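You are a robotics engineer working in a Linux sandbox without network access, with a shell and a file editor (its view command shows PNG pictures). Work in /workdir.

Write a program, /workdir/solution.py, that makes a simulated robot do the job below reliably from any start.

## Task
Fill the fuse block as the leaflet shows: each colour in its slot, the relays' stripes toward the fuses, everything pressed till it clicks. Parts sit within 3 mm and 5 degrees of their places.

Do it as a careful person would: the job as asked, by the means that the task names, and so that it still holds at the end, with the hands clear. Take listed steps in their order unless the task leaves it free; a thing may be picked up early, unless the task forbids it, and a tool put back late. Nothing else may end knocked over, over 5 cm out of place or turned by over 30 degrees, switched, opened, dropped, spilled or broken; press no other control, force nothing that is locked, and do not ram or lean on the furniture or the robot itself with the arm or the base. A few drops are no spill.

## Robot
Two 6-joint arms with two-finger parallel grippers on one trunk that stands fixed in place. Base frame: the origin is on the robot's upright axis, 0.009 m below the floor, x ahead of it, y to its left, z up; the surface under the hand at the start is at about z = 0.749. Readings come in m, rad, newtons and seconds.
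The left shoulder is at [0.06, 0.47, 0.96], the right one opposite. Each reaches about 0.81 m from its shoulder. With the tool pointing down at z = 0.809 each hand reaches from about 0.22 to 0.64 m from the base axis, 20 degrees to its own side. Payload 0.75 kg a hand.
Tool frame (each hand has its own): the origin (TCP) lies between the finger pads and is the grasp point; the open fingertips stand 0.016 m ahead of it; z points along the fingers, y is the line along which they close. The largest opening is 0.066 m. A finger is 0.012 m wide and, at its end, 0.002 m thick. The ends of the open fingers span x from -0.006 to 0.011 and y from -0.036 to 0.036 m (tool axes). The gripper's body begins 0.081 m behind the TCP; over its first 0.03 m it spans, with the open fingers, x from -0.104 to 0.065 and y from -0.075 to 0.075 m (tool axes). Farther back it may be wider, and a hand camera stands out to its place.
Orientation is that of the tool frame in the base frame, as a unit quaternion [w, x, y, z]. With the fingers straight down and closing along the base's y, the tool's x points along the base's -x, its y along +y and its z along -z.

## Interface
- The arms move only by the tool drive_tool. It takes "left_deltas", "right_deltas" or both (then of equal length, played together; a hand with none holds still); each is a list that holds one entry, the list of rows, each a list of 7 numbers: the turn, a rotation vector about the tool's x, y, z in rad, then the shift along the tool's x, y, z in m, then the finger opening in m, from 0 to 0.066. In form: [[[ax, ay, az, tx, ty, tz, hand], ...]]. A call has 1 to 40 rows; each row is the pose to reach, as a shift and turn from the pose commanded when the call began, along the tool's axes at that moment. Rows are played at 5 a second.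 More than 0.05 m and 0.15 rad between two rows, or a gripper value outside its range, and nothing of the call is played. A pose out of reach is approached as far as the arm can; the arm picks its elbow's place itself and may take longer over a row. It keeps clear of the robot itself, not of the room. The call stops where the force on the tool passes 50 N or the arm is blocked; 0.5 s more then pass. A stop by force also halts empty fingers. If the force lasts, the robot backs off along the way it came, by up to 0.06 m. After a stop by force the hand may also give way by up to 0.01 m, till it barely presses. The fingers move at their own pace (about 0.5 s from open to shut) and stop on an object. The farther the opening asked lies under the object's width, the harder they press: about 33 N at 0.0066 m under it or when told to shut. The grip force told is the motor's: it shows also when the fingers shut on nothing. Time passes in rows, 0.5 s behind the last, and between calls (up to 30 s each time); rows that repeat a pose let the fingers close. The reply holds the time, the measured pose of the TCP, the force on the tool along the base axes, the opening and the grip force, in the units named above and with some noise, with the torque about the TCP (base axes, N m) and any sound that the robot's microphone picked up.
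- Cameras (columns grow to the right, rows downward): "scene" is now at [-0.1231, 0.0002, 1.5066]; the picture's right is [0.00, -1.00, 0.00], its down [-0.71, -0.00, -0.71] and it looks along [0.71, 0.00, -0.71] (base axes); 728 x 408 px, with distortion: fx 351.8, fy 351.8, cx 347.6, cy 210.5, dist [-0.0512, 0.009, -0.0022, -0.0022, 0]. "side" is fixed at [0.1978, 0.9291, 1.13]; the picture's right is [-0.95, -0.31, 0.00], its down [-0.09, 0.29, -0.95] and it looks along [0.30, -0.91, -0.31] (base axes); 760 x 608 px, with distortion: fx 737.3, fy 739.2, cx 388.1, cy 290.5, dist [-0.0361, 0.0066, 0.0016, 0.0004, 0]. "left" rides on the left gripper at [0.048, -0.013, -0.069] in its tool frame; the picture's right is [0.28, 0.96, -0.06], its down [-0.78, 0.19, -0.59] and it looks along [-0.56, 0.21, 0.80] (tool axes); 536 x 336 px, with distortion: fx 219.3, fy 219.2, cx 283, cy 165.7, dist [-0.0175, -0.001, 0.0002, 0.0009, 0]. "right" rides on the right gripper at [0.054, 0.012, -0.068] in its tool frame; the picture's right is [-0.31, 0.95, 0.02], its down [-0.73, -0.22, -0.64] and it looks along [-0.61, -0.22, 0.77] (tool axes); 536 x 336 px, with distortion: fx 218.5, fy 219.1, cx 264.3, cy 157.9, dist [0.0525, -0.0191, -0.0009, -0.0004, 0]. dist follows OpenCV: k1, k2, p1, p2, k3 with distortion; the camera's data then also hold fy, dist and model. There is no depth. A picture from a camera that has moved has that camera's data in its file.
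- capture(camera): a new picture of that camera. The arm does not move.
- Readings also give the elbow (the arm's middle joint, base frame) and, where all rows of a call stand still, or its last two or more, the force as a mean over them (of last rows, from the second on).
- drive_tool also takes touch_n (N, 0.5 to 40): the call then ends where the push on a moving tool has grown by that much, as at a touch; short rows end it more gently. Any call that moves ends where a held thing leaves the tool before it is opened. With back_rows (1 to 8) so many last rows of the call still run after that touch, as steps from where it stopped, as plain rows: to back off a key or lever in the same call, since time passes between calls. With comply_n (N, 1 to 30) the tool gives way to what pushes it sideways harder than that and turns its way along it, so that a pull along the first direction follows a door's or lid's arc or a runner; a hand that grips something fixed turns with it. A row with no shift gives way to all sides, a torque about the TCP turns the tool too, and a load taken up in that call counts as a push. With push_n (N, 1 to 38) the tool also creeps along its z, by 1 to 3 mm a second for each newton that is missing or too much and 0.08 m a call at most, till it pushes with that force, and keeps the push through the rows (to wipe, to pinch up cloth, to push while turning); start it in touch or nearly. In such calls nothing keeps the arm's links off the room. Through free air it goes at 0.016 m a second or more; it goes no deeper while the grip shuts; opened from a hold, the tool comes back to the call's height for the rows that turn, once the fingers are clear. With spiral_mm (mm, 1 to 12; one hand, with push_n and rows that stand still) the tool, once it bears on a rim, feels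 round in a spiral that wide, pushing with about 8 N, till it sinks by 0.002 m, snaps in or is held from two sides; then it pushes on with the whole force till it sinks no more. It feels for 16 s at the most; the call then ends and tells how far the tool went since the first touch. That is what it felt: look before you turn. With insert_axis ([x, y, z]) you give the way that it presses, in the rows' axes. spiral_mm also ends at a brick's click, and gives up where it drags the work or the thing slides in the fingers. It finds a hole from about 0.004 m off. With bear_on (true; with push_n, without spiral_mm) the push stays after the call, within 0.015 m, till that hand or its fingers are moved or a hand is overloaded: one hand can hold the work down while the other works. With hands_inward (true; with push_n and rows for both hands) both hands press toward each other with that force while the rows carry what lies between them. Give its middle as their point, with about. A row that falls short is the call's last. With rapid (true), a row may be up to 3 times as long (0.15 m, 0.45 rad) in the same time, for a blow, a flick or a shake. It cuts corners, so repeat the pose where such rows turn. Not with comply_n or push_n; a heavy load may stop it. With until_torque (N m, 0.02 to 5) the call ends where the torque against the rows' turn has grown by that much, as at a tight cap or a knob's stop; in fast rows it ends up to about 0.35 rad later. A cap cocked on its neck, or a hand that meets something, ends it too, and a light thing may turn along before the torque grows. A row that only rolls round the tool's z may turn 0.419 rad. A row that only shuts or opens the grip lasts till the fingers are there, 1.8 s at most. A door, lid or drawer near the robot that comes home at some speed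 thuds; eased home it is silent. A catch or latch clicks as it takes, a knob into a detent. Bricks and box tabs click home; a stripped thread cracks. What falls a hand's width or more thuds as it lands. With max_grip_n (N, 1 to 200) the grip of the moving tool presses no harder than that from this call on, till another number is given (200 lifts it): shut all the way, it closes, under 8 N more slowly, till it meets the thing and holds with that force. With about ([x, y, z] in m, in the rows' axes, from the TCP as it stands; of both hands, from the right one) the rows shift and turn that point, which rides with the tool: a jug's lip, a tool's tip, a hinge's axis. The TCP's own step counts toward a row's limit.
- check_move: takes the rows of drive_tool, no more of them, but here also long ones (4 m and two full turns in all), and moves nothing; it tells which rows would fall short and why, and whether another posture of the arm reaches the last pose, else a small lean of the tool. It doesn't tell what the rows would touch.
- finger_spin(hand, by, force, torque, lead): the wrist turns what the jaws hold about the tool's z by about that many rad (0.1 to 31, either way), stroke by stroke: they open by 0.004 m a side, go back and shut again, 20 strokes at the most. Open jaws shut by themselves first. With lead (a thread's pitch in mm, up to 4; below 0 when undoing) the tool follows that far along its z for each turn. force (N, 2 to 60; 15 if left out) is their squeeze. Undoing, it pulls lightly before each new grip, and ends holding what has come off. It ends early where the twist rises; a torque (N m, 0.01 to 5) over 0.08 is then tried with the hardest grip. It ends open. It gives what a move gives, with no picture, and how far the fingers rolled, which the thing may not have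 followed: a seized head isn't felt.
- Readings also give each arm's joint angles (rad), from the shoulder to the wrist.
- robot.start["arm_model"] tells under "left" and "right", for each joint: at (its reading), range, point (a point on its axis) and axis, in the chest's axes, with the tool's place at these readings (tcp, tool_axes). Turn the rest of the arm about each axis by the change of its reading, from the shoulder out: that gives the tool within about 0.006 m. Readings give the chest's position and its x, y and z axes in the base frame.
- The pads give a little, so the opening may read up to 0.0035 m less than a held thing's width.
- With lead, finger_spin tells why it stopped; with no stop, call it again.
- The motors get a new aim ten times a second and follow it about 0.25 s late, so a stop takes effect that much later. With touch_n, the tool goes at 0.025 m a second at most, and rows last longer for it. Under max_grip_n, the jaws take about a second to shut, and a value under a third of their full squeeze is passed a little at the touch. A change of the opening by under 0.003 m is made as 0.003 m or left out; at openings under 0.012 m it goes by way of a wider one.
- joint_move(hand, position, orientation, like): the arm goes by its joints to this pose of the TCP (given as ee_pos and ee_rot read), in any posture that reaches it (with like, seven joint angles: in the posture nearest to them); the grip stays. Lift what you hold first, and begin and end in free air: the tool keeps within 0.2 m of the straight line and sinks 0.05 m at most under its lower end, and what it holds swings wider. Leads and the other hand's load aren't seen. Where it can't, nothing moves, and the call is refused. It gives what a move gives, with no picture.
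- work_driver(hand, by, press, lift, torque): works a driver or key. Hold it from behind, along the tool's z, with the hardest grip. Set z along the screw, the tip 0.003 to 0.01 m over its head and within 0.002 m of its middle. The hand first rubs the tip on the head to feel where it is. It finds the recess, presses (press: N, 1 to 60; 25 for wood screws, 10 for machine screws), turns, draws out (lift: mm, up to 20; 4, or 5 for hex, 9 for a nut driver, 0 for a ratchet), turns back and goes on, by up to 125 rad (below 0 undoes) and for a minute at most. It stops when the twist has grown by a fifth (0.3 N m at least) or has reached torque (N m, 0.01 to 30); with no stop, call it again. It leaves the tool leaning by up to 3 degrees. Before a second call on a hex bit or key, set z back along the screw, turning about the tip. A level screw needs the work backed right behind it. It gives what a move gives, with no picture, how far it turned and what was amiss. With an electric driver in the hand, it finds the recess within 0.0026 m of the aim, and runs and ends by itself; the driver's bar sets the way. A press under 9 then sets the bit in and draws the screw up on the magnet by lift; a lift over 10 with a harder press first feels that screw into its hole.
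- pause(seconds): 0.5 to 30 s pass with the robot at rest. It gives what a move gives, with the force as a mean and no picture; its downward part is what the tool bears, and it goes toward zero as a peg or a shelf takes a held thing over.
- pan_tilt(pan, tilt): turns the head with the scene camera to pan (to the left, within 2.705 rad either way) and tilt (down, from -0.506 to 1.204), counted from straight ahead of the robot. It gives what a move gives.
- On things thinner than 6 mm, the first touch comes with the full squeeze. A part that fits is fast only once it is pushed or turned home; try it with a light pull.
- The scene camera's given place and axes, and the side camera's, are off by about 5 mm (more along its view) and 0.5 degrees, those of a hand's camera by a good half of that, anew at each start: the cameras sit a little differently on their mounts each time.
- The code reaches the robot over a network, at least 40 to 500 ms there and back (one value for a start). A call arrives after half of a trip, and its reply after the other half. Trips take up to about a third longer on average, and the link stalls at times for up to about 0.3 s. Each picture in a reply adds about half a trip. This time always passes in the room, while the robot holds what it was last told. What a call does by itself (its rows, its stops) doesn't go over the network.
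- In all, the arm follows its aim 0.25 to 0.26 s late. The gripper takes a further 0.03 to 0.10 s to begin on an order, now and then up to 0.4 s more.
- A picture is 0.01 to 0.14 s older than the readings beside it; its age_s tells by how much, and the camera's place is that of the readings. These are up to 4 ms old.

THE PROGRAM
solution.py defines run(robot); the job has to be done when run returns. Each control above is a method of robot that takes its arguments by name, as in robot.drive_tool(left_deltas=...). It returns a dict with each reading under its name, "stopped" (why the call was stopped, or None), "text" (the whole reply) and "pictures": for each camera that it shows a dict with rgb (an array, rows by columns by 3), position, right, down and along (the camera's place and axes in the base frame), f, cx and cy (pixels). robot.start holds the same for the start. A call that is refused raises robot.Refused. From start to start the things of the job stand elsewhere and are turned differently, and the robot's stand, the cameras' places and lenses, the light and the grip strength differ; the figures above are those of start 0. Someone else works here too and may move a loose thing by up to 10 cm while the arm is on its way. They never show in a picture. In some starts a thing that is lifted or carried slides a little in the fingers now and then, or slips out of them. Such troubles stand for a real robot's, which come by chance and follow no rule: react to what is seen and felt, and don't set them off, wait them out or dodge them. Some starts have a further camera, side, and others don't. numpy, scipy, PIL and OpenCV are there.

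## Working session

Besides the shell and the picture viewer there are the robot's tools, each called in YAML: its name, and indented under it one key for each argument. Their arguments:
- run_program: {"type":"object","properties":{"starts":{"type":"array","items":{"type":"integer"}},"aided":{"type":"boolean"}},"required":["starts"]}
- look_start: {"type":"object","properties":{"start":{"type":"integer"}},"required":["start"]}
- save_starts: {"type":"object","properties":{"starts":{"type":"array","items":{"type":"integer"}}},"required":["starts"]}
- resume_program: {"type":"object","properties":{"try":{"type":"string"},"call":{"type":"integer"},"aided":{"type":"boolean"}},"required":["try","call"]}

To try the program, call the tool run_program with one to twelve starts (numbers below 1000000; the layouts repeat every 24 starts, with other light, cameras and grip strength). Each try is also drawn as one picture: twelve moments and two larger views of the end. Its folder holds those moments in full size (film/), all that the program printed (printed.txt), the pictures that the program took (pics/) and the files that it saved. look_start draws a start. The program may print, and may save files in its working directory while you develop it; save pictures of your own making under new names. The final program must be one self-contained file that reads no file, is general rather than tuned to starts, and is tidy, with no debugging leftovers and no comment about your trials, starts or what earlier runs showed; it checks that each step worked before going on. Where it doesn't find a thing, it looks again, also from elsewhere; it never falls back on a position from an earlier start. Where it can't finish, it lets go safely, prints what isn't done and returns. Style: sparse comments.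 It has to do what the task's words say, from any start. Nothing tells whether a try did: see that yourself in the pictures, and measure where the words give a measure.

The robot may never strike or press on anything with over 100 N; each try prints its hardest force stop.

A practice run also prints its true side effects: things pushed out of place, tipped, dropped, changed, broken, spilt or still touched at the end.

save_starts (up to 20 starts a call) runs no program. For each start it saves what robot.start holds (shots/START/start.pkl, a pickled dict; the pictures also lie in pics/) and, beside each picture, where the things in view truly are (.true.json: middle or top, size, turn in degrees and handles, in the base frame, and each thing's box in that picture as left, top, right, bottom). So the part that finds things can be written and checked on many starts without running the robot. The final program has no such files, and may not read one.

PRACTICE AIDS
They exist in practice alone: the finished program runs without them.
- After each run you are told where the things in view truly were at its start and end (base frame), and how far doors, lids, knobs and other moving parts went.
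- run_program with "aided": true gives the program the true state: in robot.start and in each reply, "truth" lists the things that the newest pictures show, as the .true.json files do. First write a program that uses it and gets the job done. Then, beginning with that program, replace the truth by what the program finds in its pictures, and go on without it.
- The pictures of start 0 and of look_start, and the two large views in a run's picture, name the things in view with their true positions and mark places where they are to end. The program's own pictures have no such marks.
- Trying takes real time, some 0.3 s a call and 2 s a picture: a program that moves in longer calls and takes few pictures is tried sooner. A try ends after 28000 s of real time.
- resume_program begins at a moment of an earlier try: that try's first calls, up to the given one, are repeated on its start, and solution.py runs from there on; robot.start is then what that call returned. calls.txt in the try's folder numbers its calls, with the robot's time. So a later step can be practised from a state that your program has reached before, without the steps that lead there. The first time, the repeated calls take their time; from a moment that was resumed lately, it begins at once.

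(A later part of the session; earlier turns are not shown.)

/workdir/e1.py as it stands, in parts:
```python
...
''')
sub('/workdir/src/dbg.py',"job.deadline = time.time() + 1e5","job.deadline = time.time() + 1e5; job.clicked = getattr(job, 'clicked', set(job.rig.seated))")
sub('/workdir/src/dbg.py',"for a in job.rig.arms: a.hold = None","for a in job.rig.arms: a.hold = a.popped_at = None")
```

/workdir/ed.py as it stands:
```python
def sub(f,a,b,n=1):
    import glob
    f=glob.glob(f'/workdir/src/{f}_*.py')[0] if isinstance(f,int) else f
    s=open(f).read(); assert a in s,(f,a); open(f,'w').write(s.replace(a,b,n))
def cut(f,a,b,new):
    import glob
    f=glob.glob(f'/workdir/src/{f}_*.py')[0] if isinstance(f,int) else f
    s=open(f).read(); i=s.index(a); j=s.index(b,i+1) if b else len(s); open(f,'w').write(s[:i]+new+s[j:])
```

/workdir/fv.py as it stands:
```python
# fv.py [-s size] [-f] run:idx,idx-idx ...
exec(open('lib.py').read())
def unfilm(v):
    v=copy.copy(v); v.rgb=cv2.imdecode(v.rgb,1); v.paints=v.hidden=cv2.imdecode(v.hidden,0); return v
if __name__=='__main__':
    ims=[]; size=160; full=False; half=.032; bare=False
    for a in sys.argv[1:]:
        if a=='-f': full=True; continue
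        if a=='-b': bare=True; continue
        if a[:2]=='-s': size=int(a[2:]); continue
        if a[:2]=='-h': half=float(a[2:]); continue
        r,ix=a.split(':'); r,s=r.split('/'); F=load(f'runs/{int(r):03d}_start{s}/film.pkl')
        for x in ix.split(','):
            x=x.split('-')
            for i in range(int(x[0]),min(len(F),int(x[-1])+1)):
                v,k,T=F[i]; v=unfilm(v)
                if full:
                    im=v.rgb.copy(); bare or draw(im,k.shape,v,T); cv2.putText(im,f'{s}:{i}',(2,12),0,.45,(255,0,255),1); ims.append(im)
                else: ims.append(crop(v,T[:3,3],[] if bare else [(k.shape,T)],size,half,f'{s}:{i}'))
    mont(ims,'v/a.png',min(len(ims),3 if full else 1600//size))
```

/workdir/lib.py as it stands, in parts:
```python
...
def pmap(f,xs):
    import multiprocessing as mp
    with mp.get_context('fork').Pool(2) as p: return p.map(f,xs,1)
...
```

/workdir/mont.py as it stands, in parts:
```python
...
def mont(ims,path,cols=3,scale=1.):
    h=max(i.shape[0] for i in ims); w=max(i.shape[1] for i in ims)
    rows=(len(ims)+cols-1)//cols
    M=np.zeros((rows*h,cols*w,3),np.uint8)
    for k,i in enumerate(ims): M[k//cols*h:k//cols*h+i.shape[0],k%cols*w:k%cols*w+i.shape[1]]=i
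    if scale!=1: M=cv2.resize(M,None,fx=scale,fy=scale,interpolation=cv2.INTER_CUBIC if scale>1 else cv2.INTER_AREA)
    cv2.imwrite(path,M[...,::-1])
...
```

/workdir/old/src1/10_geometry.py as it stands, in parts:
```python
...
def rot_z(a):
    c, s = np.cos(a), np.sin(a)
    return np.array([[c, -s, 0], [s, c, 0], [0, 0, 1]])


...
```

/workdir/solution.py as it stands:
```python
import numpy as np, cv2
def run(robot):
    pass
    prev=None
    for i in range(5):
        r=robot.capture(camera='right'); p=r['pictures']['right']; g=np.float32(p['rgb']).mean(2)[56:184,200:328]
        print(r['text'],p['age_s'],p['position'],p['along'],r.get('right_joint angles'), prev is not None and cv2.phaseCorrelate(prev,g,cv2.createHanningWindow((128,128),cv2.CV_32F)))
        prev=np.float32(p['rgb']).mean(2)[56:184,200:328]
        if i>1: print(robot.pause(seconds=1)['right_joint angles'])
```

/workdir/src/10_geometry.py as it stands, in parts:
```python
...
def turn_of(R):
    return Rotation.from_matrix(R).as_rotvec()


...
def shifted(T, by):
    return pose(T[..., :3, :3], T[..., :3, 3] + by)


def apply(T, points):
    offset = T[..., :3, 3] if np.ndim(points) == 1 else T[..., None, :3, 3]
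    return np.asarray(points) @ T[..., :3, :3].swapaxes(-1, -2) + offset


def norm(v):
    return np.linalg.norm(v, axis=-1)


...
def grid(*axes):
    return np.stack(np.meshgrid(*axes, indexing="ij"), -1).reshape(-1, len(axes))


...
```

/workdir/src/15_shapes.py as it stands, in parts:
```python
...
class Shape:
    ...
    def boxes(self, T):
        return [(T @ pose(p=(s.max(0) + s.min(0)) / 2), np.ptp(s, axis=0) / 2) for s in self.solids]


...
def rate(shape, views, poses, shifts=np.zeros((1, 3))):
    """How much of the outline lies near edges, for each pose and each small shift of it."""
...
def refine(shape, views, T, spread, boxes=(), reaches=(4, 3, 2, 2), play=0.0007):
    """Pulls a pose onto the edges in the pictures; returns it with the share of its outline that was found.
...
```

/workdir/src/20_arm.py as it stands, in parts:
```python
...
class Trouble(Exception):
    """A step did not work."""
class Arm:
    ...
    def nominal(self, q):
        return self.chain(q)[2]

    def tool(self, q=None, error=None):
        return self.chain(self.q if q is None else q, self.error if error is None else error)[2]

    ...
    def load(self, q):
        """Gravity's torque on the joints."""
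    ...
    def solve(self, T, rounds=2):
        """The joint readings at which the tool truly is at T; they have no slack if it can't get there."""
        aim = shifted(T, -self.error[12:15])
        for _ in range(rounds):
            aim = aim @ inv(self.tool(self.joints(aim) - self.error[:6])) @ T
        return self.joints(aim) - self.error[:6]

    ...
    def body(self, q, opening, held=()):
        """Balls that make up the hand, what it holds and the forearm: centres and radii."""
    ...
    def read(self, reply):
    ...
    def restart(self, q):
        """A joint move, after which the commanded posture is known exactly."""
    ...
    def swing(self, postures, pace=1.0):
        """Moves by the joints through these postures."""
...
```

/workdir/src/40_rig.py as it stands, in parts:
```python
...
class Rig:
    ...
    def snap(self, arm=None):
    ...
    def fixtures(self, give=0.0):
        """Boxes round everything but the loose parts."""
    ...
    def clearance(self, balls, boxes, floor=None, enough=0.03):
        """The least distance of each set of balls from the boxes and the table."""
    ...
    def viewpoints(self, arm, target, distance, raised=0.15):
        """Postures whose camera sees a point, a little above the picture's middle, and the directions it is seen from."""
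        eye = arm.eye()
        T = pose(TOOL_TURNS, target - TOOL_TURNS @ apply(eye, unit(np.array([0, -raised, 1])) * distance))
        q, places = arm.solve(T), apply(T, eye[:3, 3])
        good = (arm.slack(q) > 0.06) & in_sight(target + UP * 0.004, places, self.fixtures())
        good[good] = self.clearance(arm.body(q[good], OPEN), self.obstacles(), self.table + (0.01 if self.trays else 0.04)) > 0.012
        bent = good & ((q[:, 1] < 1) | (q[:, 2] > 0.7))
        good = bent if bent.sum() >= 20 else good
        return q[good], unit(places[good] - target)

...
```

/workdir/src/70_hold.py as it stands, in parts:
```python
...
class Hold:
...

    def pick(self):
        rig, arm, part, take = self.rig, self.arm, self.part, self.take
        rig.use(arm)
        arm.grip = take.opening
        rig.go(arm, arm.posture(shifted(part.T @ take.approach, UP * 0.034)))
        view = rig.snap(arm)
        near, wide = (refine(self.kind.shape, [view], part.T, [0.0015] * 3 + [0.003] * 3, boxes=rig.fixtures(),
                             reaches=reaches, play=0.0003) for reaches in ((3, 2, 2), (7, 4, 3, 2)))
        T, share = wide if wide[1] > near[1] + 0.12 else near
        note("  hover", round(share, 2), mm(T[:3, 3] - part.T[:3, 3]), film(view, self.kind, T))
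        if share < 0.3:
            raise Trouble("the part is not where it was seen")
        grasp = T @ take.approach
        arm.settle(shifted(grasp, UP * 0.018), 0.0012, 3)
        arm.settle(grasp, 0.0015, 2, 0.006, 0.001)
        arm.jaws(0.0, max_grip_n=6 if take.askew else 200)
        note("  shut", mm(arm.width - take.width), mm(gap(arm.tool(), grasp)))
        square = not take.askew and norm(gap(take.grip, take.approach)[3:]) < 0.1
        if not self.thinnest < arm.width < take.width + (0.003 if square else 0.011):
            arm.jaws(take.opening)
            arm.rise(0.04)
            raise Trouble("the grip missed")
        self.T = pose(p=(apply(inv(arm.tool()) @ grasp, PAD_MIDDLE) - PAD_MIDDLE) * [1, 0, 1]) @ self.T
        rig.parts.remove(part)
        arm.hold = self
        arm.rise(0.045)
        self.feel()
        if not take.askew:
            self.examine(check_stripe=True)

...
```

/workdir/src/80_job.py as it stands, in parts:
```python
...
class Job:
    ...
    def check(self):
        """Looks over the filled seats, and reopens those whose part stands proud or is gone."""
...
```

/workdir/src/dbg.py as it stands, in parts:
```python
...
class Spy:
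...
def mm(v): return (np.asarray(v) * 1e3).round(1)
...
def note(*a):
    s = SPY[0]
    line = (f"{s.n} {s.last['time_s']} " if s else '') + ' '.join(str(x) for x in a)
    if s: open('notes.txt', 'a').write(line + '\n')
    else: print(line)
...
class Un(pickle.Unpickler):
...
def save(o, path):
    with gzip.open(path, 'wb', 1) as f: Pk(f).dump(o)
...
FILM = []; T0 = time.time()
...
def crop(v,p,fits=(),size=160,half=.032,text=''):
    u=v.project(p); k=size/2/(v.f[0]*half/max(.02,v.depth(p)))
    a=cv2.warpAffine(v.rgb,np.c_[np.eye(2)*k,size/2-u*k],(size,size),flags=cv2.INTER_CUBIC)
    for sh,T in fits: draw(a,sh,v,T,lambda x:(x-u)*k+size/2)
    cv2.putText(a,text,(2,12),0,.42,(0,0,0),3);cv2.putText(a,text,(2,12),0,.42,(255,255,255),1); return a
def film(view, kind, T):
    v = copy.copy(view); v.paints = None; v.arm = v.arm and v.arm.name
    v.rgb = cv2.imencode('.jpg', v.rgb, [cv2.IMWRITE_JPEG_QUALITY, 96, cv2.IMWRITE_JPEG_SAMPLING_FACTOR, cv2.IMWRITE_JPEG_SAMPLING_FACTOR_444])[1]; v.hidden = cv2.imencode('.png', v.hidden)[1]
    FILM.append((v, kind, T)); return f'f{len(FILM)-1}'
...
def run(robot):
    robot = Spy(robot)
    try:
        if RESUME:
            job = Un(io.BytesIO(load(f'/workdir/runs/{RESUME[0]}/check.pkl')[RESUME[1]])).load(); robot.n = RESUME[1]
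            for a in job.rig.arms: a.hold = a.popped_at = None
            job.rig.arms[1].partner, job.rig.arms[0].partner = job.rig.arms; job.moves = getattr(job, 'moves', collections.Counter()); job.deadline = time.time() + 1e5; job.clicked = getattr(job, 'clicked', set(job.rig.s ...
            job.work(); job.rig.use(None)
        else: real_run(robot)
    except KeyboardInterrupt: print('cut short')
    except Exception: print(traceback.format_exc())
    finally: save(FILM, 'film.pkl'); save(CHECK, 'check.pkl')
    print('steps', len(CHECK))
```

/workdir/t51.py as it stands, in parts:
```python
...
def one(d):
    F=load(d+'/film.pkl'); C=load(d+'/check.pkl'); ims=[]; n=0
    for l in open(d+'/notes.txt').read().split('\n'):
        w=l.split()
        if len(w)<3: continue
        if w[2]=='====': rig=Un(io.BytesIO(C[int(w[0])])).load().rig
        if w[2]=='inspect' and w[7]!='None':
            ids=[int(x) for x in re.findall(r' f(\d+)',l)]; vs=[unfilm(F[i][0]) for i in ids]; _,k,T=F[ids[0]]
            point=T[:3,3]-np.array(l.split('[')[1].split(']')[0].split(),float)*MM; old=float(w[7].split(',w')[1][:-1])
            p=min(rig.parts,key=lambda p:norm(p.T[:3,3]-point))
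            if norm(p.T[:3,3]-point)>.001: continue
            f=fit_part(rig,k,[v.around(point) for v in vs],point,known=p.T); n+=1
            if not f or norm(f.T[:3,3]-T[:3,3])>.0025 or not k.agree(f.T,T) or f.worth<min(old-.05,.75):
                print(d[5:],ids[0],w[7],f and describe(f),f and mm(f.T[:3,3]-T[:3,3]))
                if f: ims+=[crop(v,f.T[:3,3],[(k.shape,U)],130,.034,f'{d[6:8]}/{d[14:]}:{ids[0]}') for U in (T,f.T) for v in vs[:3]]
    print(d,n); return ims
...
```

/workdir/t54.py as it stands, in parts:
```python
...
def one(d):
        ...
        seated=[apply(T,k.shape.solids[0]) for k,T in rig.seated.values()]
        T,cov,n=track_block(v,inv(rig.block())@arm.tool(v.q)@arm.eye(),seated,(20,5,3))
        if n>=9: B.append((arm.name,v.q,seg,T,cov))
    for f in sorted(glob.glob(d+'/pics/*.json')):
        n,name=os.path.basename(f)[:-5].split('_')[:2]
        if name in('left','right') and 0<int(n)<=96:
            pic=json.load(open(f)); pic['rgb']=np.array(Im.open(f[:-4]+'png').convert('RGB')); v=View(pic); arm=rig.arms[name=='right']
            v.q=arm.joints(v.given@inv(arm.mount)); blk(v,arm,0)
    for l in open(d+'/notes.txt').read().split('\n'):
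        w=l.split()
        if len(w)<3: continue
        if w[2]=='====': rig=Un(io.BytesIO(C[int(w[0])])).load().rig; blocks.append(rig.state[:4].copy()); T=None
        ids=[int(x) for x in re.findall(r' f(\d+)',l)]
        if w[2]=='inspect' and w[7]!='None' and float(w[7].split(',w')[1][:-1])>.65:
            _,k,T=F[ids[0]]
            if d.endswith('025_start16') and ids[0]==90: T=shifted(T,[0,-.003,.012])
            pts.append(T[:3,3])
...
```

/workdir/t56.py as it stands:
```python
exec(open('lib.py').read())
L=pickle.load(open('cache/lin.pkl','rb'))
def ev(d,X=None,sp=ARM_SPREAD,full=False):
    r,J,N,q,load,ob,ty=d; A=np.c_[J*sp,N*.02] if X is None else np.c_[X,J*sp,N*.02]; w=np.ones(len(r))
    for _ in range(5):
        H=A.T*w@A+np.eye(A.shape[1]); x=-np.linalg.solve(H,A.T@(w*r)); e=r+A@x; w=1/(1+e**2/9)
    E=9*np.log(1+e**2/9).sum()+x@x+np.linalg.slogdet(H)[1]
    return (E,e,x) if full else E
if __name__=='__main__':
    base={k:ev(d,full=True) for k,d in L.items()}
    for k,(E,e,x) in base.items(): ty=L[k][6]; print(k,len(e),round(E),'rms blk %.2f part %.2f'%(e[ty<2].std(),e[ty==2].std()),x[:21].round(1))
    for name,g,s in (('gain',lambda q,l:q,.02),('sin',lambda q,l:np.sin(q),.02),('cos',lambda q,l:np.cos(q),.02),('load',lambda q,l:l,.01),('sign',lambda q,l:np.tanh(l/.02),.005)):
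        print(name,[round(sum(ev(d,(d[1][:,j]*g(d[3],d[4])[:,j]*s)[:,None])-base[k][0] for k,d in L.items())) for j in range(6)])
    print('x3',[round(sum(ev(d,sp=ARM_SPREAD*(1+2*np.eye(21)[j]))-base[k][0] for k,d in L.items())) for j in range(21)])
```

```bash
cd /workdir && cat > t57.py <<'E'
exec(open('t56.py').read().split("if __name")[0])
for k in L:
  d=L[k]; E,e,x=ev(d,full=True); C=load(f'runs/{k[:-1]}/check.pkl'); rig=Un(io.BytesIO(C[min(C)])).load().rig; a=rig.arms[k[-1]=='r']
  for o in np.unique(d[5]):
    m=d[5]==o; q=d[3][m][0]; T=(a.tool(q)@a.eye()); R=T[:3,:3]
    c=np.linalg.solve(d[1][m][:,6:12],-e[m])[:3] if m.sum()>2 else np.r_[e[m]*.0006,0]
    room=rig.clearance(a.body(q,OPEN),EASEL.boxes(rig.leaflet),0,.3)
    if norm(c)>.0026 or room<.017: print(k,o,d[6][m][0],q.round(2),mm(R@c),'easel',mm(room),'cam',T[:3,3].round(2),'in leaflet',mm(apply(inv(rig.leaflet),T[:3,3])).round(),'*'*int(norm(c)>.0026))
E
python3 t57.py
```

```text
022_start0l 23 1 [ 0.66  0.61  1.31 -0.28  0.97 -2.31] [-1.  -1.4  2.3] easel 139.9 cam [0.55 0.18 0.96] in leaflet [-161.  -10.  178.] *
022_start0l 30 1 [ 1.01  0.53  1.71 -1.13  0.79 -1.26] [-2.7 -0.6 -0.4] easel 207.1 cam [0.42 0.12 0.95] in leaflet [-103.  -87.  281.] *
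022_start0l 87 2 [ 0.53  1.02  0.59 -0.49  1.28  1.18] [ 0.2 -0.1  0.2] easel 14.7 cam [0.6  0.18 0.92] in leaflet [-158.  -28.  114.] 
022_start0r 9 0 [ 0.49  0.55  1.28 -0.42  1.31 -1.47] [ 0.5 -0.9 -3.6] easel 161.4 cam [ 0.54 -0.33  1.  ] in leaflet [352.  12. 212.] *
022_start1r 12 0 [ 0.33  0.96  0.56 -0.09  1.45 -2.55] [-4.  -0.6 -1.9] easel 66.3 cam [ 0.68 -0.31  0.98] in leaflet [308.  89.  79.] *
022_start1r 29 1 [ 0.8   0.58  1.4   0.09  0.99 -0.56] [-0.7 -0.8  2.6] easel 225.0 cam [ 0.38 -0.15  0.93] in leaflet [ 159. -115.  317.] *
022_start1r 57 2 [0.17 1.13 0.76 0.82 1.25 0.88] [ 0.3 -0.3 -0. ] easel 10.8 cam [ 0.6  -0.25  0.89] in leaflet [244. -33. 105.] 
022_start1r 76 2 [ 0.29  0.81  1.39  0.54  0.26 -0.7 ] [0.1 0.2 0.6] easel 16.8 cam [ 0.57 -0.3   0.81] in leaflet [ 300. -119.   95.] 
022_start1r 77 2 [0.21 1.   1.08 0.87 0.56 1.88] [0.3 0.1 0. ] easel 2.7 cam [ 0.69 -0.27  0.88] in leaflet [261.  -1.  23.] 
022_start3l 13 1 [ 0.14  0.47  1.76  0.46  0.78 -1.41] [-1.1 -1.2 -2.2] easel 173.8 cam [0.47 0.41 0.88] in leaflet [-414. -106.  195.] *
022_start3r 48 2 [ 0.27  1.1   0.61  0.05  1.31 -0.82] [ 0.2 -0.   0.1] easel 14.5 cam [ 0.61 -0.35  0.87] in leaflet [345. -48.  83.] 
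022_start3r 52 2 [ 0.38  0.88  0.89 -0.3   0.87  0.45] [ 0.  -0.2  0.1] easel 16.3 cam [ 0.6  -0.26  0.91] in leaflet [261. -19. 105.] 
022_start3r 53 2 [ 0.24  1.11  0.9   0.7   0.32 -0.93] [ 0.  -0.  -0.1] easel 10.5 cam [ 0.66 -0.3   0.79] in leaflet [304. -89.  -8.] 
022_start4l 72 2 [0.42 1.12 0.71 0.61 0.95 2.  ] [ 0.2  0.1 -0. ] easel 11.0 cam [0.64 0.12 0.89] in leaflet [-199.  -46.   79.] 
022_start4r 34 2 [ 0.35  0.89  0.94 -0.21  1.34  1.67] [-0.3 -0.1  0.1] easel 13.1 cam [ 0.59 -0.25  0.89] in leaflet [174. -44.  87.] 
022_start5l 4 0 [ 0.75  1.06  0.55 -0.06  1.36 -2.44] [0.4 3.4 0.5] easel 149.2 cam [0.56 0.07 0.92] in leaflet [-56. -44. 178.] *
022_start5l 20 1 [ 0.56  1.11  0.54  0.52  1.18 -1.17] [ 1.1  4.5 -0.1] easel 88.1 cam [0.55 0.13 0.88] in leaflet [-110.  -82.  160.] *
022_start5l 27 1 [ 1.17  1.06  0.81 -0.58  1.37  1.82] [-2.1 -2.   1.4] easel 250.7 cam [ 0.32 -0.05  0.83] in leaflet [  63. -242.  342.] *
022_start5l 56 2 [ 0.56  1.11  0.54  0.52  1.18 -1.17] [ 2.2  1.1 -1.7] easel 88.1 cam [0.55 0.13 0.88] in leaflet [-110.  -82.  160.] *
022_start5l 86 2 [ 0.02  1.12  0.57  0.05  1.4  -2.66] [-2.9  4.8 -1.1] easel 148.0 cam [0.69 0.48 0.87] in leaflet [-464.  -17.   34.] *
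022_start6l 26 1 [0.71 1.02 0.77 0.79 0.95 1.9 ] [ 0.1 -1.1  2.5] easel 159.9 cam [ 0.52 -0.03  0.94] in leaflet [-21. -55. 236.] *
025_start11l 111 2 [ 0.12  0.86  1.06  0.05  0.88 -0.19] [-0.1  0.  -0.2] easel 16.9 cam [0.6  0.4  0.87] in leaflet [-280.  -73.   89.] 
025_start11l 112 2 [ 0.1   0.86  1.24  0.19  0.43 -0.3 ] [0.  0.1 0.1] easel 1.0 cam [0.62 0.4  0.82] in leaflet [-280. -100.   54.] 
025_start11r 7 1 [-0.05  0.81  1.48  1.32  1.08  0.92] [ 2.7  6.5 -1.3] easel 247.0 cam [ 0.59 -0.35  0.91] in leaflet [458. -91. 206.] *
025_start11r 20 1 [ 1.24  0.69  1.3  -0.16  1.15  1.51] [-2.1  0.7  3.2] easel 300.0 cam [0.19 0.03 0.89] in leaflet [  25. -279.  494.] *
025_start11r 44 1 [ 0.46  0.98  0.68  0.2   1.4  -1.2 ] [-0.7 -0.6  2.9] easel 142.9 cam [ 0.57 -0.24  0.91] in leaflet [341. -92. 213.] *
025_start16l 31 1 [ 0.72  1.08  0.43  0.07  1.56 -2.06] [-0.2  4.  -0.7] easel 176.4 cam [0.54 0.09 0.93] in leaflet [-19. -53. 199.] *
025_start16l 77 2 [ 0.72  1.1   0.45  0.07  1.53 -2.06] [-1.1  2.6 -0.7] easel 166.8 cam [0.54 0.1  0.92] in leaflet [-20. -64. 190.] *
025_start16r 6 0 [0.52 0.88 0.78 0.28 0.97 2.52] [-2.8  1.4 -0.4] easel 123.7 cam [ 0.62 -0.11  0.99] in leaflet [198.  17. 192.] *
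025_start16r 9 1 [ 0.43  0.85  0.98  0.15  1.19 -1.45] [-0.1 -2.2  2.2] easel 160.5 cam [ 0.57 -0.28  0.9 ] in leaflet [ 351. -110.  223.] *
025_start16r 35 2 [ 0.5   1.    0.68 -0.03  1.38 -2.37] [-2.6  1.5  2.3] easel 145.2 cam [ 0.63 -0.22  0.91] in leaflet [310. -65. 171.] *
025_start16r 44 2 [0.4  1.   0.68 0.04 1.23 2.75] [-4.3  6.   0.7] easel 149.2 cam [ 0.66 -0.21  0.92] in leaflet [305. -37. 144.] *
025_start16r 52 2 [ 0.43  0.95  0.77 -0.03  1.35 -2.97] [-0.4  2.7  0.3] easel 171.7 cam [ 0.64 -0.24  0.91] in leaflet [327. -58. 161.] *
025_start16r 56 2 [ 0.42  0.99  0.69  0.13  1.32 -1.17] [-7.7  2.1  0.5] easel 141.5 cam [ 0.59 -0.27  0.91] in leaflet [347. -93. 211.] *
025_start16r 60 2 [ 0.16  1.01  0.76  0.14  1.23 -1.18] [-5.8  3.   0.1] easel 208.5 cam [ 0.62 -0.41  0.87] in leaflet [ 495. -120.  196.] *
025_start18l 7 0 [0.54 0.25 1.81 0.31 0.84 2.22] [-2.2  1.6 -0.4] easel 182.4 cam [0.44 0.18 0.99] in leaflet [-107.  -11.  256.] *
025_start18l 74 2 [ 0.35  0.56  1.75 -0.74  0.6  -1.68] [-0.  0. -0.] easel 15.3 cam [0.55 0.39 0.9 ] in leaflet [-280.  -15.   69.] 
025_start18l 76 2 [ 0.06  0.83  1.15  0.16  1.23 -2.07] [-0.2  0.1 -0. ] easel 13.6 cam [0.6  0.47 0.87] in leaflet [-345.  -10.   -3.] 
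025_start18l 77 2 [ 0.02  1.01  0.92  0.38  1.57 -2.33] [ 0.2 -0.1  0. ] easel 4.6 cam [0.6  0.45 0.83] in leaflet [-330.  -40.  -22.] 
025_start18l 89 2 [ 0.38  0.75  1.32 -0.01  1.05  2.26] [-0.1  0.1  0.1] easel 9.8 cam [0.56 0.24 0.87] in leaflet [-129.  -52.   73.] 
025_start19l 68 2 [ 0.17  0.77  1.45 -0.42  0.23 -2.56] [-0.5 -0.1 -0. ] easel 14.7 cam [0.66 0.39 0.88] in leaflet [-277.  -14.   61.] 
025_start19l 71 2 [0.09 1.04 0.75 0.21 1.   2.64] [-0.  -0.2  0. ] easel 11.1 cam [0.72 0.38 0.89] in leaflet [-270.   18.   13.] 
025_start19l 73 2 [0.07 1.03 0.88 0.33 0.86 2.42] [ 0.1 -0.  -0. ] easel 7.5 cam [0.71 0.38 0.86] in leaflet [-265.   -8.    8.] 
025_start19l 88 2 [ 0.2   1.02  0.82 -0.31  1.17  1.37] [-0.1  0.1  0.1] easel 12.7 cam [0.64 0.35 0.84] in leaflet [-234.  -61.   64.] 
025_start19l 94 2 [ 1.08  1.01  0.83 -0.48  0.72 -2.29] [ 9.2  4.  -0.5] easel 160.5 cam [ 0.44 -0.09  0.91] in leaflet [224. -81. 236.] *
025_start19r 9 0 [ 0.35  0.6   1.18 -0.13  1.37 -1.73] [-0.   0.4 -3.1] easel 185.4 cam [ 0.56 -0.35  0.99] in leaflet [467.  53. 148.] *
025_start7r 8 0 [ 0.85  0.15  1.89 -0.19  1.37 -0.71] [ 3.3 -4.9 -2.4] easel 300.0 cam [ 0.29 -0.27  1.  ] in leaflet [ 297. -153.  506.] *
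025_start7r 14 1 [0.77 1.03 0.75 0.89 0.91 1.81] [0.4 1.3 3.2] easel 183.8 cam [0.48 0.07 0.95] in leaflet [ -6. -68. 257.] *
```

View /workdir/runs/027_start16/film.png

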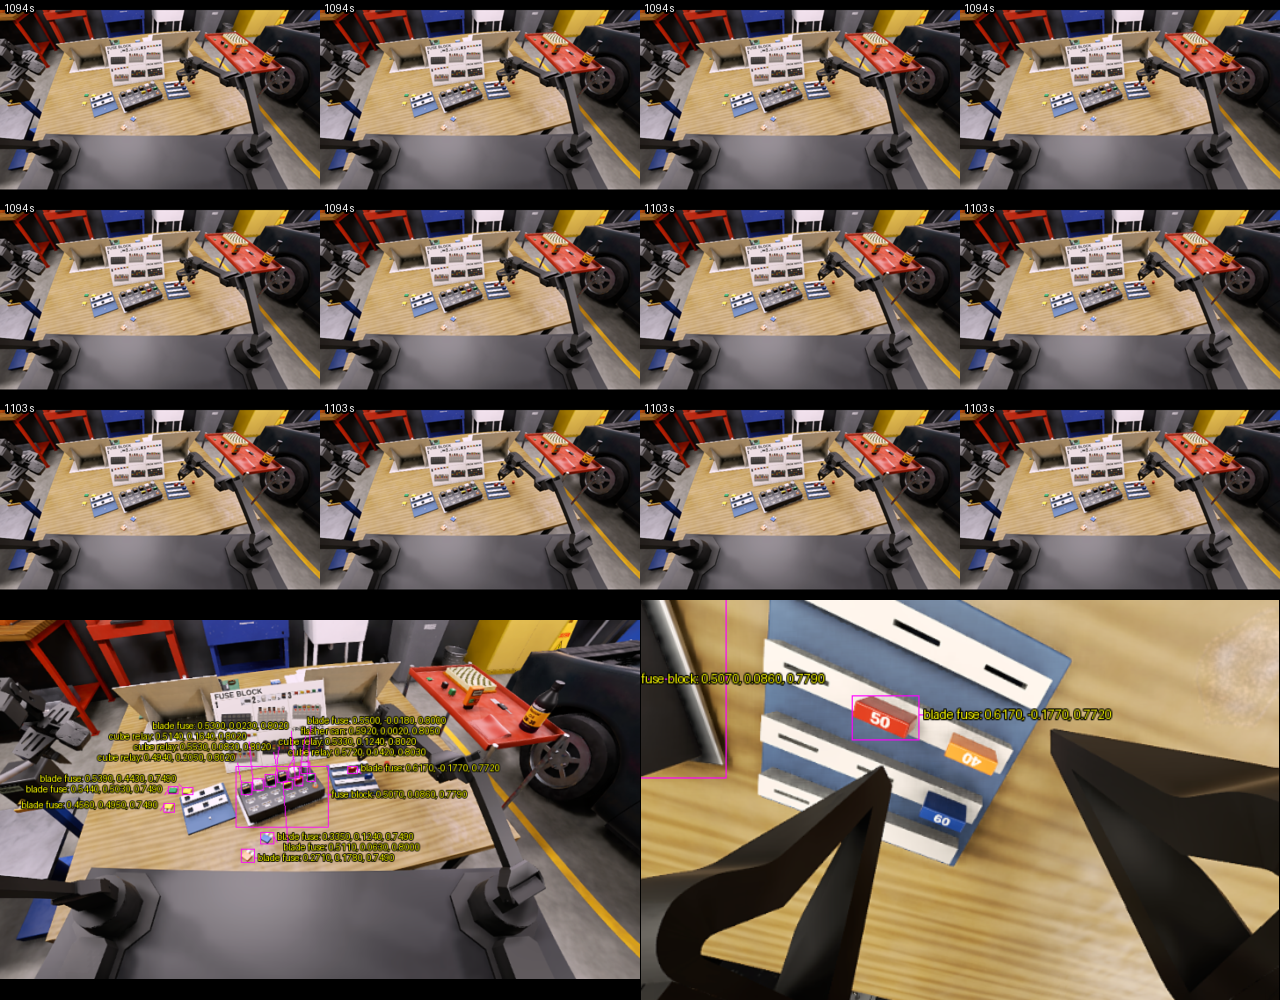

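```bash
cd /workdir && cat > t57.py <<'E'
exec(open('t56.py').read().split("if __name")[0])
for k in L:
  d=L[k]; E,e,x=ev(d,full=True); C=load(f'runs/{k[:-1]}/check.pkl'); rig=Un(io.BytesIO(C[min(C)])).load().rig; a=rig.arms[k[-1]=='r']; rows=[]
  for o in np.unique(d[5]):
    m=d[5]==o; q=d[3][m][0]; T=(a.tool(q)@a.eye()); R=T[:3,:3]
    c=np.linalg.solve(d[1][m][:,6:12],-e[m])[:3] if m.sum()>2 else np.r_[e[m]*.0006,0]
    off=a.tool(q,x[:21]*ARM_SPREAD)[:3,3]-a.nominal(q)[:3,3]
    rows.append((norm(off),o,d[6][m][0],q.round(2),mm(off),mm(R@c),'*'*int(norm(c)>.0026)))
  rows.sort(key=lambda r:-r[0]); print(k,mm(np.percentile([r[0] for r in rows],[0,50,90,100])),[float(mm(r[0])) for r in rows if r[-1]])
  if k in('025_start16r','022_start5l'):
    for r in rows[:22]: print('   ',mm(r[0]),*r[1:])
E
python3 t57.py
```

```text
022_start0l [1.1 3.3 4.7 5.8] [2.7, 1.6]
022_start0r [ 0.5  7.1 14.5 17.6] [5.0]
022_start1l [ 0.4  4.4  9.4 10.6] []
022_start1r [3.1 4.8 5.7 6.9] [5.9, 4.6]
022_start3l [6.1 8.5 9.2 9.6] [7.3]
022_start3r [ 2.2  5.9 11.4 15.5] []
022_start4l [ 2.9  6.7  9.4 10.1] []
022_start4r [1.9 4.6 5.4 6.2] []
022_start5l [ 2.9 11.1 15.1 18.1] [15.2, 15.2, 11.4, 11.2, 7.8]
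    18.1 43 1 [0.33 1.15 0.72 1.31 1.35 1.24] [-12.9   0.6 -12.6] [ 0.7 -0.5  0.6] 
    18.0 16 1 [0.45 1.12 0.7  1.17 1.   1.49] [-12.2  -0.3 -13.3] [ 0.3  0.  -1.4] 
    18.0 52 2 [0.45 1.12 0.7  1.17 1.   1.49] [-12.2  -0.3 -13.3] [ 0.4  0.3 -0.2] 
    17.0 25 1 [0.55 1.11 0.73 0.88 0.87 1.76] [-10.8   1.9 -12.9] [-0.5 -0.3 -2.2] 
    16.9 24 1 [0.54 1.06 0.73 0.85 0.91 1.81] [-10.2   2.2 -13.3] [ 0.4  0.2 -0.7] 
    16.2 59 2 [0.59 1.06 0.72 0.69 0.87 1.86] [ -9.1   3.1 -13.1] [-0.   0.2 -0. ] 
    16.2 23 1 [0.59 1.04 0.7  0.67 0.89 1.89] [ -8.7   3.3 -13.2] [ 0.5  0.1 -0.5] 
    16.1 103 2 [-0.01  1.    1.17  1.22  0.81 -1.9 ] [-12.   -6.6  -8.5] [0.2 0.2 0.1] 
    15.9 18 1 [0.59 1.06 0.63 0.6  0.92 2.16] [ -7.8   3.7 -13.3] [ 0.1 -0.   0.1] 
    15.9 54 2 [0.59 1.06 0.63 0.6  0.92 2.16] [ -7.8   3.7 -13.3] [-0.5  0.2  0. ] 
    15.5 22 1 [0.59 0.8  1.35 1.68 0.35 1.22] [-11.7  -8.   -6.4] [ 0.6 -0.9 -0.3] 
    15.5 58 2 [0.59 0.8  1.35 1.68 0.35 1.22] [-11.7  -8.   -6.4] [-0.7 -0.2  0.1] 
    15.2 20 1 [ 0.56  1.11  0.54  0.52  1.18 -1.17] [ -7.    6.5 -11.8] [ 1.1  4.5 -0.1] *
    15.2 56 2 [ 0.56  1.11  0.54  0.52  1.18 -1.17] [ -7.    6.5 -11.8] [ 2.2  1.1 -1.7] *
    15.0 120 2 [0.77 1.03 0.81 0.6  1.29 1.35] [-6.3  9.6 -9.8] [ 0.2 -0.4 -0.1] 
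    15.0 79 2 [0.76 1.02 0.8  0.59 1.31 1.37] [-6.   9.5 -9.9] [ 0.3 -0.4 -0.1] 
    15.0 78 2 [ 1.01  1.04  0.86  0.6   1.26 -1.83] [-4.2 10.9 -9.4] [-0.   0.2 -0.2] 
    14.9 72 2 [0.79 0.8  1.25 0.64 0.85 1.71] [ -8.6   7.  -10. ] [ 0.3 -0.3 -0.1] 
    14.9 60 2 [0.78 0.8  1.24 0.64 0.85 1.7 ] [ -8.6   7.  -10. ] [ 0.5  0.2 -0. ] 
    14.9 127 2 [0.23 0.65 1.65 1.06 0.76 1.2 ] [-13.   -1.9  -7.1] [ 2.4  0.9 -0.4] 
    14.7 31 1 [0.5  0.92 0.86 0.5  1.05 1.98] [ -7.8   5.8 -11. ] [ 0.2  0.4 -0.5] 
    14.6 87 2 [-0.17  1.01  0.99  0.74  1.17 -1.89] [-12.2  -0.6  -8.2] [ 0.  -0.2  0.6] 
022_start5r [1.6 4.1 4.9 5.3] []
022_start6l [ 4.3  7.2  8.3 11.6] [8.5]
022_start6r [ 6.3 10.5 13.3 14.7] []
025_start11l [0.6 3.  4.3 5.1] []
025_start11r [ 0.8  4.9  9.7 13.1] [8.4, 4.9, 1.6]
025_start16l [ 3.5  8.5 14.8 22.1] [8.3, 8.3]
025_start16r [ 6.  17.2 25.7 30. ] [17.2, 17.2, 16.9, 16.2, 16.2, 15.7, 15.3]
    30.0 12 1 [ 1.08  0.81  1.35 -1.36  0.42 -1.42] [ 18.4 -22.8  -6.4] [-0.  -0.6 -0.1] 
    28.9 58 2 [ 0.63  0.72  1.62 -1.84  0.28 -1.02] [ 14.3 -25.    1.2] [-0.  -0.5 -0.1] 
    27.8 46 2 [ 0.52  0.68  1.71 -2.1   0.22 -0.83] [ 15.1 -23.    4.1] [ 0.3 -0.8 -0.1] 
    27.0 2 0 [ 1.    0.74  1.31 -0.63  0.44 -2.22] [  8.3 -21.7 -13.6] [ 0.1  0.3 -0.1] 
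    26.9 37 2 [ 0.65  0.64  1.64 -0.87  0.3  -1.92] [  3.8 -25.   -9. ] [-1.5  0.3  0.1] 
    26.7 34 2 [ 0.79  0.61  1.91 -1.96  0.6  -0.65] [ 13.2 -22.6   5.2] [ 0.5 -1.8 -0.1] 
    26.3 54 2 [ 0.57  0.59  1.91 -2.3   0.32 -0.58] [ 16.1 -19.7   6.4] [ 1.5 -0.5  0.3] 
    24.2 61 2 [ 0.56  1.11  0.79 -0.93  1.29 -1.28] [-12.2 -20.1  -5.8] [-0.4  0.2 -0.1] 
    24.1 25 2 [ 0.76  0.33  2.11 -0.91  0.36 -1.63] [  4.2 -23.1  -5.3] [-0.4 -0.4 -0. ] 
    23.2 55 2 [ 0.6   0.71  1.29 -0.45  0.66 -2.28] [ -5.  -19.6 -11.5] [0.7 0.6 0. ] 
    23.1 1 0 [ 0.93  0.64  1.76 -2.82  0.24 -0.26] [20.7 -5.8  8.5] [-0.  -0.2  0.3] 
    23.1 21 2 [ 0.5   0.45  1.9  -0.79  0.56 -1.53] [ -5.7 -21.9  -4.8] [ 0.2 -0.4 -0.1] 
    23.0 42 2 [ 0.58  0.8   1.15 -0.58  0.92 -1.77] [ -8.3 -19.6  -8.9] [0.6 0.3 0. ] 
    22.8 51 2 [ 0.63  0.66  1.4  -0.62  0.85 -1.66] [ -7.  -20.3  -7.6] [-0.2 -0.2 -0. ] 
    22.5 38 2 [ 1.29  0.59  1.58 -0.44  0.72 -1.85] [  5.6 -19.9  -8.8] [ 0.2 -0.5 -0.1] 
    22.4 47 2 [ 1.28  0.59  1.59 -0.44  0.72 -1.86] [  5.5 -19.9  -8.9] [-0.1 -0.3  0. ] 
    22.4 33 2 [ 0.58  0.57  1.59 -0.33  0.42 -2.6 ] [ -4.1 -18.6 -11.8] [0.4 1.3 0.1] 
    22.0 59 2 [ 0.29  0.72  1.38 -0.29  0.46 -2.67] [ -9.5 -16.2 -11.5] [0.6 0.9 0.1] 
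    20.9 5 0 [ 0.97  0.87  0.79 -0.19  1.08  0.49] [ -2.9 -16.9 -12. ] [ 0.2 -0.1  0.3] 
    19.3 14 2 [ 1.02  0.7   1.33 -0.23  1.02  1.63] [ -3.8 -17.8  -6.3] [ 0.   0.3 -0.2] 
    18.3 57 2 [ 0.55  0.85  0.96 -0.09  1.08  0.31] [-10.4 -13.   -7.6] [-0.2 -0.3 -0.3] 
    18.0 8 1 [ 1.21  0.74  1.27 -0.04  1.05  1.48] [ -1.6 -16.9  -5.9] [-1.3 -0.4  1.7] 
025_start18l [1.2 2.8 3.4 3.6] [2.8]
025_start18r [2.4 3.6 4.2 4.7] []
025_start19l [ 2.7  7.8  9.5 10.1] [7.6]
025_start19r [ 4.9  9.3 17.7 19.3] [9.3]
025_start7l [ 3.3  7.6 15.5 17.9] []
025_start7r [2.2 4.7 7.7 9.1] [7.5, 5.4]
025_start8l [1.2 2.3 2.7 2.8] []
025_start8r [2.5 3.4 5.9 7.4] []
```

```bash
cd /workdir && cat src/[1-9]*.py src/dbg.py > solution.py && cat >> solution.py <<'E'
def run(robot):
    robot=Spy(robot); rig=Un(io.BytesIO(load('/workdir/runs/025_start16/check.pkl')[554])).load().rig
    rig.arms[1].partner, rig.arms[0].partner = rig.arms
    a=rig.arms[1]; a.read(robot.start); a.grip=OPEN; a.hold=None
    P=[p for p in rig.parts if p.kind is FUSE and p.T[1,3]<-.15 and p.T[0,3]>.5]
    sh,T=[t for t in rig.trays if t[0] is TRAYS[0]][0]; V=[]
    def m(tag):
        v=rig.snap(a); U,s=refine(sh,[v],T,[.01]*3+[.05]*3,reaches=(14,10,7,5,3,2,2),play=1e-5); C=T@inv(U)@v.T
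        print(tag,v.q.round(2),round(s,2),mm(C[:3,3]-v.T[:3,3]),mm(turn_of(C[:3,:3]@v.T[:3,:3].T)),mm(T[:3,3]-U[:3,3])); film(v,FUSE,T)
    q0=a.q.copy(); m('start'); a.restart(q0); m('restart')
    for k in (.05,.1,.2,.3,.1,0,-.1):
        a.swing([q0+k*np.array([0,-1,2,0,-1,0])]); m(f'rad{k}')
    for k in (.2,-.2):
        a.swing([q0+k*np.array([-.3,0,0,1,0,0])]); m(f'q3 {k}')
    for k in (1,2,3):
        a.swing([q0-k*np.array([0,0,0,0,0,1])]); m(f'q5 {k}')
    save(FILM,'film.pkl')
E
```

```text
(no output)
```

resume_program:
  try: "runs/025_start16"
  call: 589

```text
start 16: the program crashed; ended at 1097 s after 0 calls; force stops 0; side effects: none; picture: runs/028_start16/film.png
truly, at the start (base frame, m): fuse block middle [0.507, 0.086, 0.779], turned -64.0 degrees; cube relay middle [0.598, -0.325, 0.759], turned -11.0 degrees; cube relay middle [0.434, 0.399, 0.773], turned 150.0 degrees; cube relay middle [0.458, 0.35, 0.773], turned -13.0 degrees; cube relay middle [0.532, -0.327, 0.759], turned 56.0 degrees; cube relay middle [0.448, -0.22, 0.759], turned 76.0 degrees; flasher can middle [0.395, -0.076, 0.76], turned -40.0 degrees; blade fuse middle [0.335, 0.124, 0.749], turned -121.0 degrees; blade fuse middle [0.544, 0.503, 0.749], turned -91.0 degrees; blade fuse middle [0.271, 0.178, 0.749], turned -125.0 degrees; blade fuse middle [0.539, 0.443, 0.749], turned -93.0 degrees; blade fuse middle [0.308, 0.488, 0.749], turned 56.0 degrees; blade fuse middle [0.604, 0.233, 0.749], turned 104.0 degrees; blade fuse middle [0.574, -0.183, 0.772], turned -81.0 degrees; blade fuse middle [0.617, -0.176, 0.772], turned -81.0 degrees; blade fuse middle [0.456, 0.495, 0.749], turned 85.0 degrees
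truly, at the end (base frame, m): fuse block middle [0.507, 0.086, 0.779], turned -64.0 degrees; cube relay middle [0.494, 0.205, 0.802], turned -65.0 degrees; cube relay middle [0.572, 0.042, 0.803], turned -64.0 degrees; cube relay middle [0.553, 0.083, 0.802], turned -65.0 degrees; cube relay middle [0.533, 0.124, 0.802], turned -65.0 degrees; cube relay middle [0.514, 0.164, 0.802], turned -65.0 degrees; flasher can middle [0.592, 0.002, 0.805], turned 117.0 degrees; blade fuse middle [0.335, 0.124, 0.749], turned -121.0 degrees; blade fuse middle [0.544, 0.503, 0.749], turned -91.0 degrees; blade fuse middle [0.271, 0.178, 0.749], turned -125.0 degrees; blade fuse middle [0.539, 0.443, 0.749], turned -93.0 degrees; blade fuse middle [0.53, 0.023, 0.802], turned 116.0 degrees; blade fuse middle [0.55, -0.018, 0.8], turned 116.0 degrees; blade fuse middle [0.511, 0.063, 0.8], turned -64.0 degrees; blade fuse middle [0.617, -0.177, 0.772], turned -81.0 degrees; blade fuse middle [0.456, 0.495, 0.749], turned 85.0 degrees
Traceback (most recent call last):
  File "solution.py", line 2281, in run
    sh,T=[t for t in rig.trays if t[0] is TRAYS[0]][0]; V=[]
         ~~~~~~~~~~~~~~~~~~~~~~~~~~~~~~~~~~~~~~~~~~^^^
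IndexError: list index out of range
```

```bash
cd /workdir && sed -i 's/if t\[0\] is TRAYS\[0\]\]/if len(t[0].solids)==5]/' solution.py && python3 - <<'E'
from ed import *
sub('/workdir/src/dbg.py',"for a in job.rig.arms: a.hold = a.popped_at = None","for a in job.rig.arms: a.hold = a.popped_at = None; a.error = job.rig.state[job.rig.share[a]]\n            job.rig.trays = [(TRAYS[len(s.solids) == 4], T) for s, T in job.rig.trays]")
E
```

```text
(no output)
```

resume_program:
  try: "runs/025_start16"
  call: 589

```text
start 16: the program ran to its end; ended at 1120 s after 27 calls; force stops 0; side effects: none; picture: runs/029_start16/film.png
truly, at the start (base frame, m): fuse block middle [0.507, 0.086, 0.779], turned -64.0 degrees; cube relay middle [0.598, -0.325, 0.759], turned -11.0 degrees; cube relay middle [0.434, 0.399, 0.773], turned 150.0 degrees; cube relay middle [0.458, 0.35, 0.773], turned -13.0 degrees; cube relay middle [0.532, -0.327, 0.759], turned 56.0 degrees; cube relay middle [0.448, -0.22, 0.759], turned 76.0 degrees; flasher can middle [0.395, -0.076, 0.76], turned -40.0 degrees; blade fuse middle [0.335, 0.124, 0.749], turned -121.0 degrees; blade fuse middle [0.544, 0.503, 0.749], turned -91.0 degrees; blade fuse middle [0.271, 0.178, 0.749], turned -125.0 degrees; blade fuse middle [0.539, 0.443, 0.749], turned -93.0 degrees; blade fuse middle [0.308, 0.488, 0.749], turned 56.0 degrees; blade fuse middle [0.604, 0.233, 0.749], turned 104.0 degrees; blade fuse middle [0.574, -0.183, 0.772], turned -81.0 degrees; blade fuse middle [0.617, -0.176, 0.772], turned -81.0 degrees; blade fuse middle [0.456, 0.495, 0.749], turned 85.0 degrees
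truly, at the end (base frame, m): fuse block middle [0.507, 0.086, 0.779], turned -64.0 degrees; cube relay middle [0.494, 0.205, 0.802], turned -65.0 degrees; cube relay middle [0.572, 0.042, 0.803], turned -64.0 degrees; cube relay middle [0.553, 0.083, 0.802], turned -65.0 degrees; cube relay middle [0.533, 0.124, 0.802], turned -65.0 degrees; cube relay middle [0.514, 0.164, 0.802], turned -65.0 degrees; flasher can middle [0.592, 0.002, 0.805], turned 117.0 degrees; blade fuse middle [0.335, 0.124, 0.749], turned -121.0 degrees; blade fuse middle [0.544, 0.503, 0.749], turned -91.0 degrees; blade fuse middle [0.271, 0.178, 0.749], turned -125.0 degrees; blade fuse middle [0.539, 0.443, 0.749], turned -93.0 degrees; blade fuse middle [0.53, 0.023, 0.802], turned 116.0 degrees; blade fuse middle [0.55, -0.018, 0.8], turned 116.0 degrees; blade fuse middle [0.511, 0.063, 0.8], turned -64.0 degrees; blade fuse middle [0.617, -0.177, 0.772], turned -81.0 degrees; blade fuse middle [0.456, 0.495, 0.749], turned 85.0 degrees
start [0.4  1.   0.68 0.04 1.23 2.75] 0.59 [-4.7  5.4 -2.7] [-2.7 -0.1  9.2] [-4.9  4.3 -2.8]
restart [0.4  1.   0.68 0.04 1.22 2.75] 0.58 [-4.5  5.2 -2.8] [-2.7 -1.9  9.4] [-4.4  4.1 -3. ]
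rad0.05 [0.4  0.94 0.79 0.04 1.16 2.74] 0.59 [-0.7  3.1 -2.3] [-2.7 -1.9  6.8] [-0.6  2.2 -2.5]
rad0.1 [0.4  0.89 0.89 0.04 1.11 2.74] 0.64 [ 2.6 -0.4 -0.6] [ 8.5 -2.6 -2.2] [ 3.2  1.2 -0.5]
rad0.2 [0.4  0.8  1.07 0.03 1.03 2.75] 0.72 [ 6.7 -1.6 -5.4] [ 8.2 29.4 -7.3] [ 2.1  0.1 -3.7]
rad0.3 [0.4  0.7  1.27 0.04 0.93 2.75] 0.55 [14.5  1.3 -5.4] [-6.6 77.3 -2.1] [ 1.9  0.3 -4.1]
rad0.1 [0.39 0.9  0.87 0.04 1.14 2.74] 0.62 [ 1.1  0.  -0.5] [10.3 -4.1 -2.9] [ 1.9  2.  -0.3]
rad0 [0.4  1.   0.67 0.04 1.23 2.75] 0.59 [-5.2  6.  -2.5] [-4.9 -2.3  9.2] [-5.   4.5 -2.7]
rad-0.1 [0.39 1.1  0.47 0.04 1.33 2.74] 0.31 [-9.   4.4 12.2] [  0.4 -44.1  19.1] [-1.1  2.9  8.6]
q3 0.2 [0.34 1.   0.69 0.24 1.22 2.75] 0.63 [-5.7  5.  -2.3] [-0.3 -5.6  3.6] [-4.8  4.7 -2.7]
q3 -0.2 [ 0.46  1.    0.69 -0.16  1.22  2.74] 0.64 [-3.6  3.8 -1.8] [-0.2 -1.   8.2] [-3.5  3.2 -1.9]
q5 1 [0.4  0.99 0.68 0.04 1.23 1.74] 0.55 [-16.2   1.1   8.9] [ 50.6 -76.9 -16.4] [-2.  10.8  7.3]
q5 2 [0.4  0.99 0.7  0.04 1.21 0.75] 0.43 [ 6.3 12.3  2.5] [-36.9  50.4 -16.6] [-1.6  6.1  1.2]
q5 3 [ 0.4   1.    0.68  0.04  1.21 -0.26] 0.3 [-6.9 29.8 17. ] [-150.    10.3  -33.8] [-6.5  3.4  7.3]
```

```bash
cd /workdir && python3 - <<'E'
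from ed import *
sub(40,'''        bent = good & ((q[:, 1] < 1) | (q[:, 2] > 0.7))
''','''        bent = good & (q[:, 2] > 0.65 + 3 * abs(arm.error[4]))  # a stretched arm's readings are the least true
''')
cut(70,"        view = rig.snap(arm)\n        near, wide","        grasp = T @",'''        T = self.find()
''')
sub(70,'''        T = self.find()
        grasp = T @ take.approach
''','''        grasp = self.find() @ take.approach
''')
sub(70,'''    def pick(self):
''','''    def find(self):
        """The part's pose as the hand sees it from just above."""
        views, T = [self.rig.snap(self.arm)], self.part.T
        shifts = grid(range(-9, 10), range(-9, 10), [0]) * MM
        rough = shifted(T, shifts[np.argmax(rate(self.kind.body, views, T[None], shifts) - 10 * norm(shifts))])
        near, far = (refine(self.kind.shape, views, start, [0.0015] * 3 + [0.003] * 3, self.rig.fixtures(), reaches, 0.0003)
                     for start, reaches in ((T, (3, 2, 2)), (rough, (4, 3, 2))))
        T, share = far if far[1] > near[1] + 0.12 else near
        note("  hover", round(share, 2), mm(T[:3, 3] - self.part.T[:3, 3]), film(views[0], self.kind, T))
        if share < 0.3:
            raise Trouble("the part is not where it was seen")
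        return T

    def pick(self):
''')
E
cat > t59.py <<'E'
exec(open('fv.py').read().split("if __name")[0])
def one(d):
    F=load(d+'/film.pkl'); C=load(d+'/check.pkl'); ims=[]; bad=0; n=0
    global note; note=lambda *a: LOG.append(a[1])
    for l in open(d+'/notes.txt').read().split('\n'):
        w=l.split()
        if len(w)<3: continue
        if w[2]=='====': rig=Un(io.BytesIO(C[int(w[0])])).load().rig
        ids=[int(x) for x in re.findall(r' f(\d+)',l)]
        if w[2]=='inspect': _,k,T=F[ids[0]]
        if w[2]=='hover':
            v,k,U=F[ids[0]]; v=unfilm(v); v.arm=None; rig.snap=lambda a:v
            h=object.__new__(Hold); h.rig,h.arm,h.kind=rig,None,k; h.part=copy.copy(rig.parts[0]); h.part.T=T
            N=h.find(); s=LOG[-1]
            if norm(N[:3,3]-U[:3,3])>.0015: print(d,ids,w[3],s,mm(U[:3,3]-T[:3,3]),mm(N[:3,3]-T[:3,3])); ims+=[crop(v,T[:3,3],[(k.shape,X)],160,.034,f'{d[14:]}:{ids[0]}') for X in (U,N)]
            h.part.T=shifted(T,rot_z(np.random.rand()*7)[0]*.007); n+=1
            try: bad+=norm(h.find()[:3,3]-N[:3,3])>.003
            except Trouble: bad+=1
    print(d,bad,n); return ims
R=sum(pmap(one,sorted(glob.glob('runs/025_*'))),[]); R and mont(R,'v/a.png',10)
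E
python3 t59.py
```

```text
runs/025_start11 [42] 0.76 0.73 [ 0.3  0.3 -1.3] [-1.1  1.5 -0.5]
runs/025_start11 [90] 0.76 0.7 [-0.   0.1 -1.5] [-0.6  2.1 -0.6]
runs/025_start16 [73] 0.9 0.88 [ 0.5  0.7 -1.4] [ 2.1 -0.4 -0.5]
runs/025_start16 [94] 0.65 0.67 [1.9 0.4 0.1] [ 4.4  0.8 -0. ]
runs/025_start16 2 27
runs/025_start11 5 34
runs/025_start18 [60] 0.6 0.78 [-0.5  0.   0.1] [ 2.   2.1 -0.3]
runs/025_start19 [37] 0.48 0.66 [-0.2  0.1 -0.5] [ 2.4  1.8 -1.1]
runs/025_start19 [97] 0.88 0.86 [-0.3  0.2 -1.1] [ 1.1  1.2 -0.3]
runs/025_start18 0 26
runs/025_start19 3 26
runs/025_start8 [36] 0.81 0.75 [-0.7 -0.1 -1.9] [-2.6 -1.1 -0.6]
runs/025_start8 [117] 0.59 0.83 [-0.1 -0.3 -0.5] [-1.8 -0.6  0.1]
runs/025_start7 5 25
runs/025_start8 1 25
```

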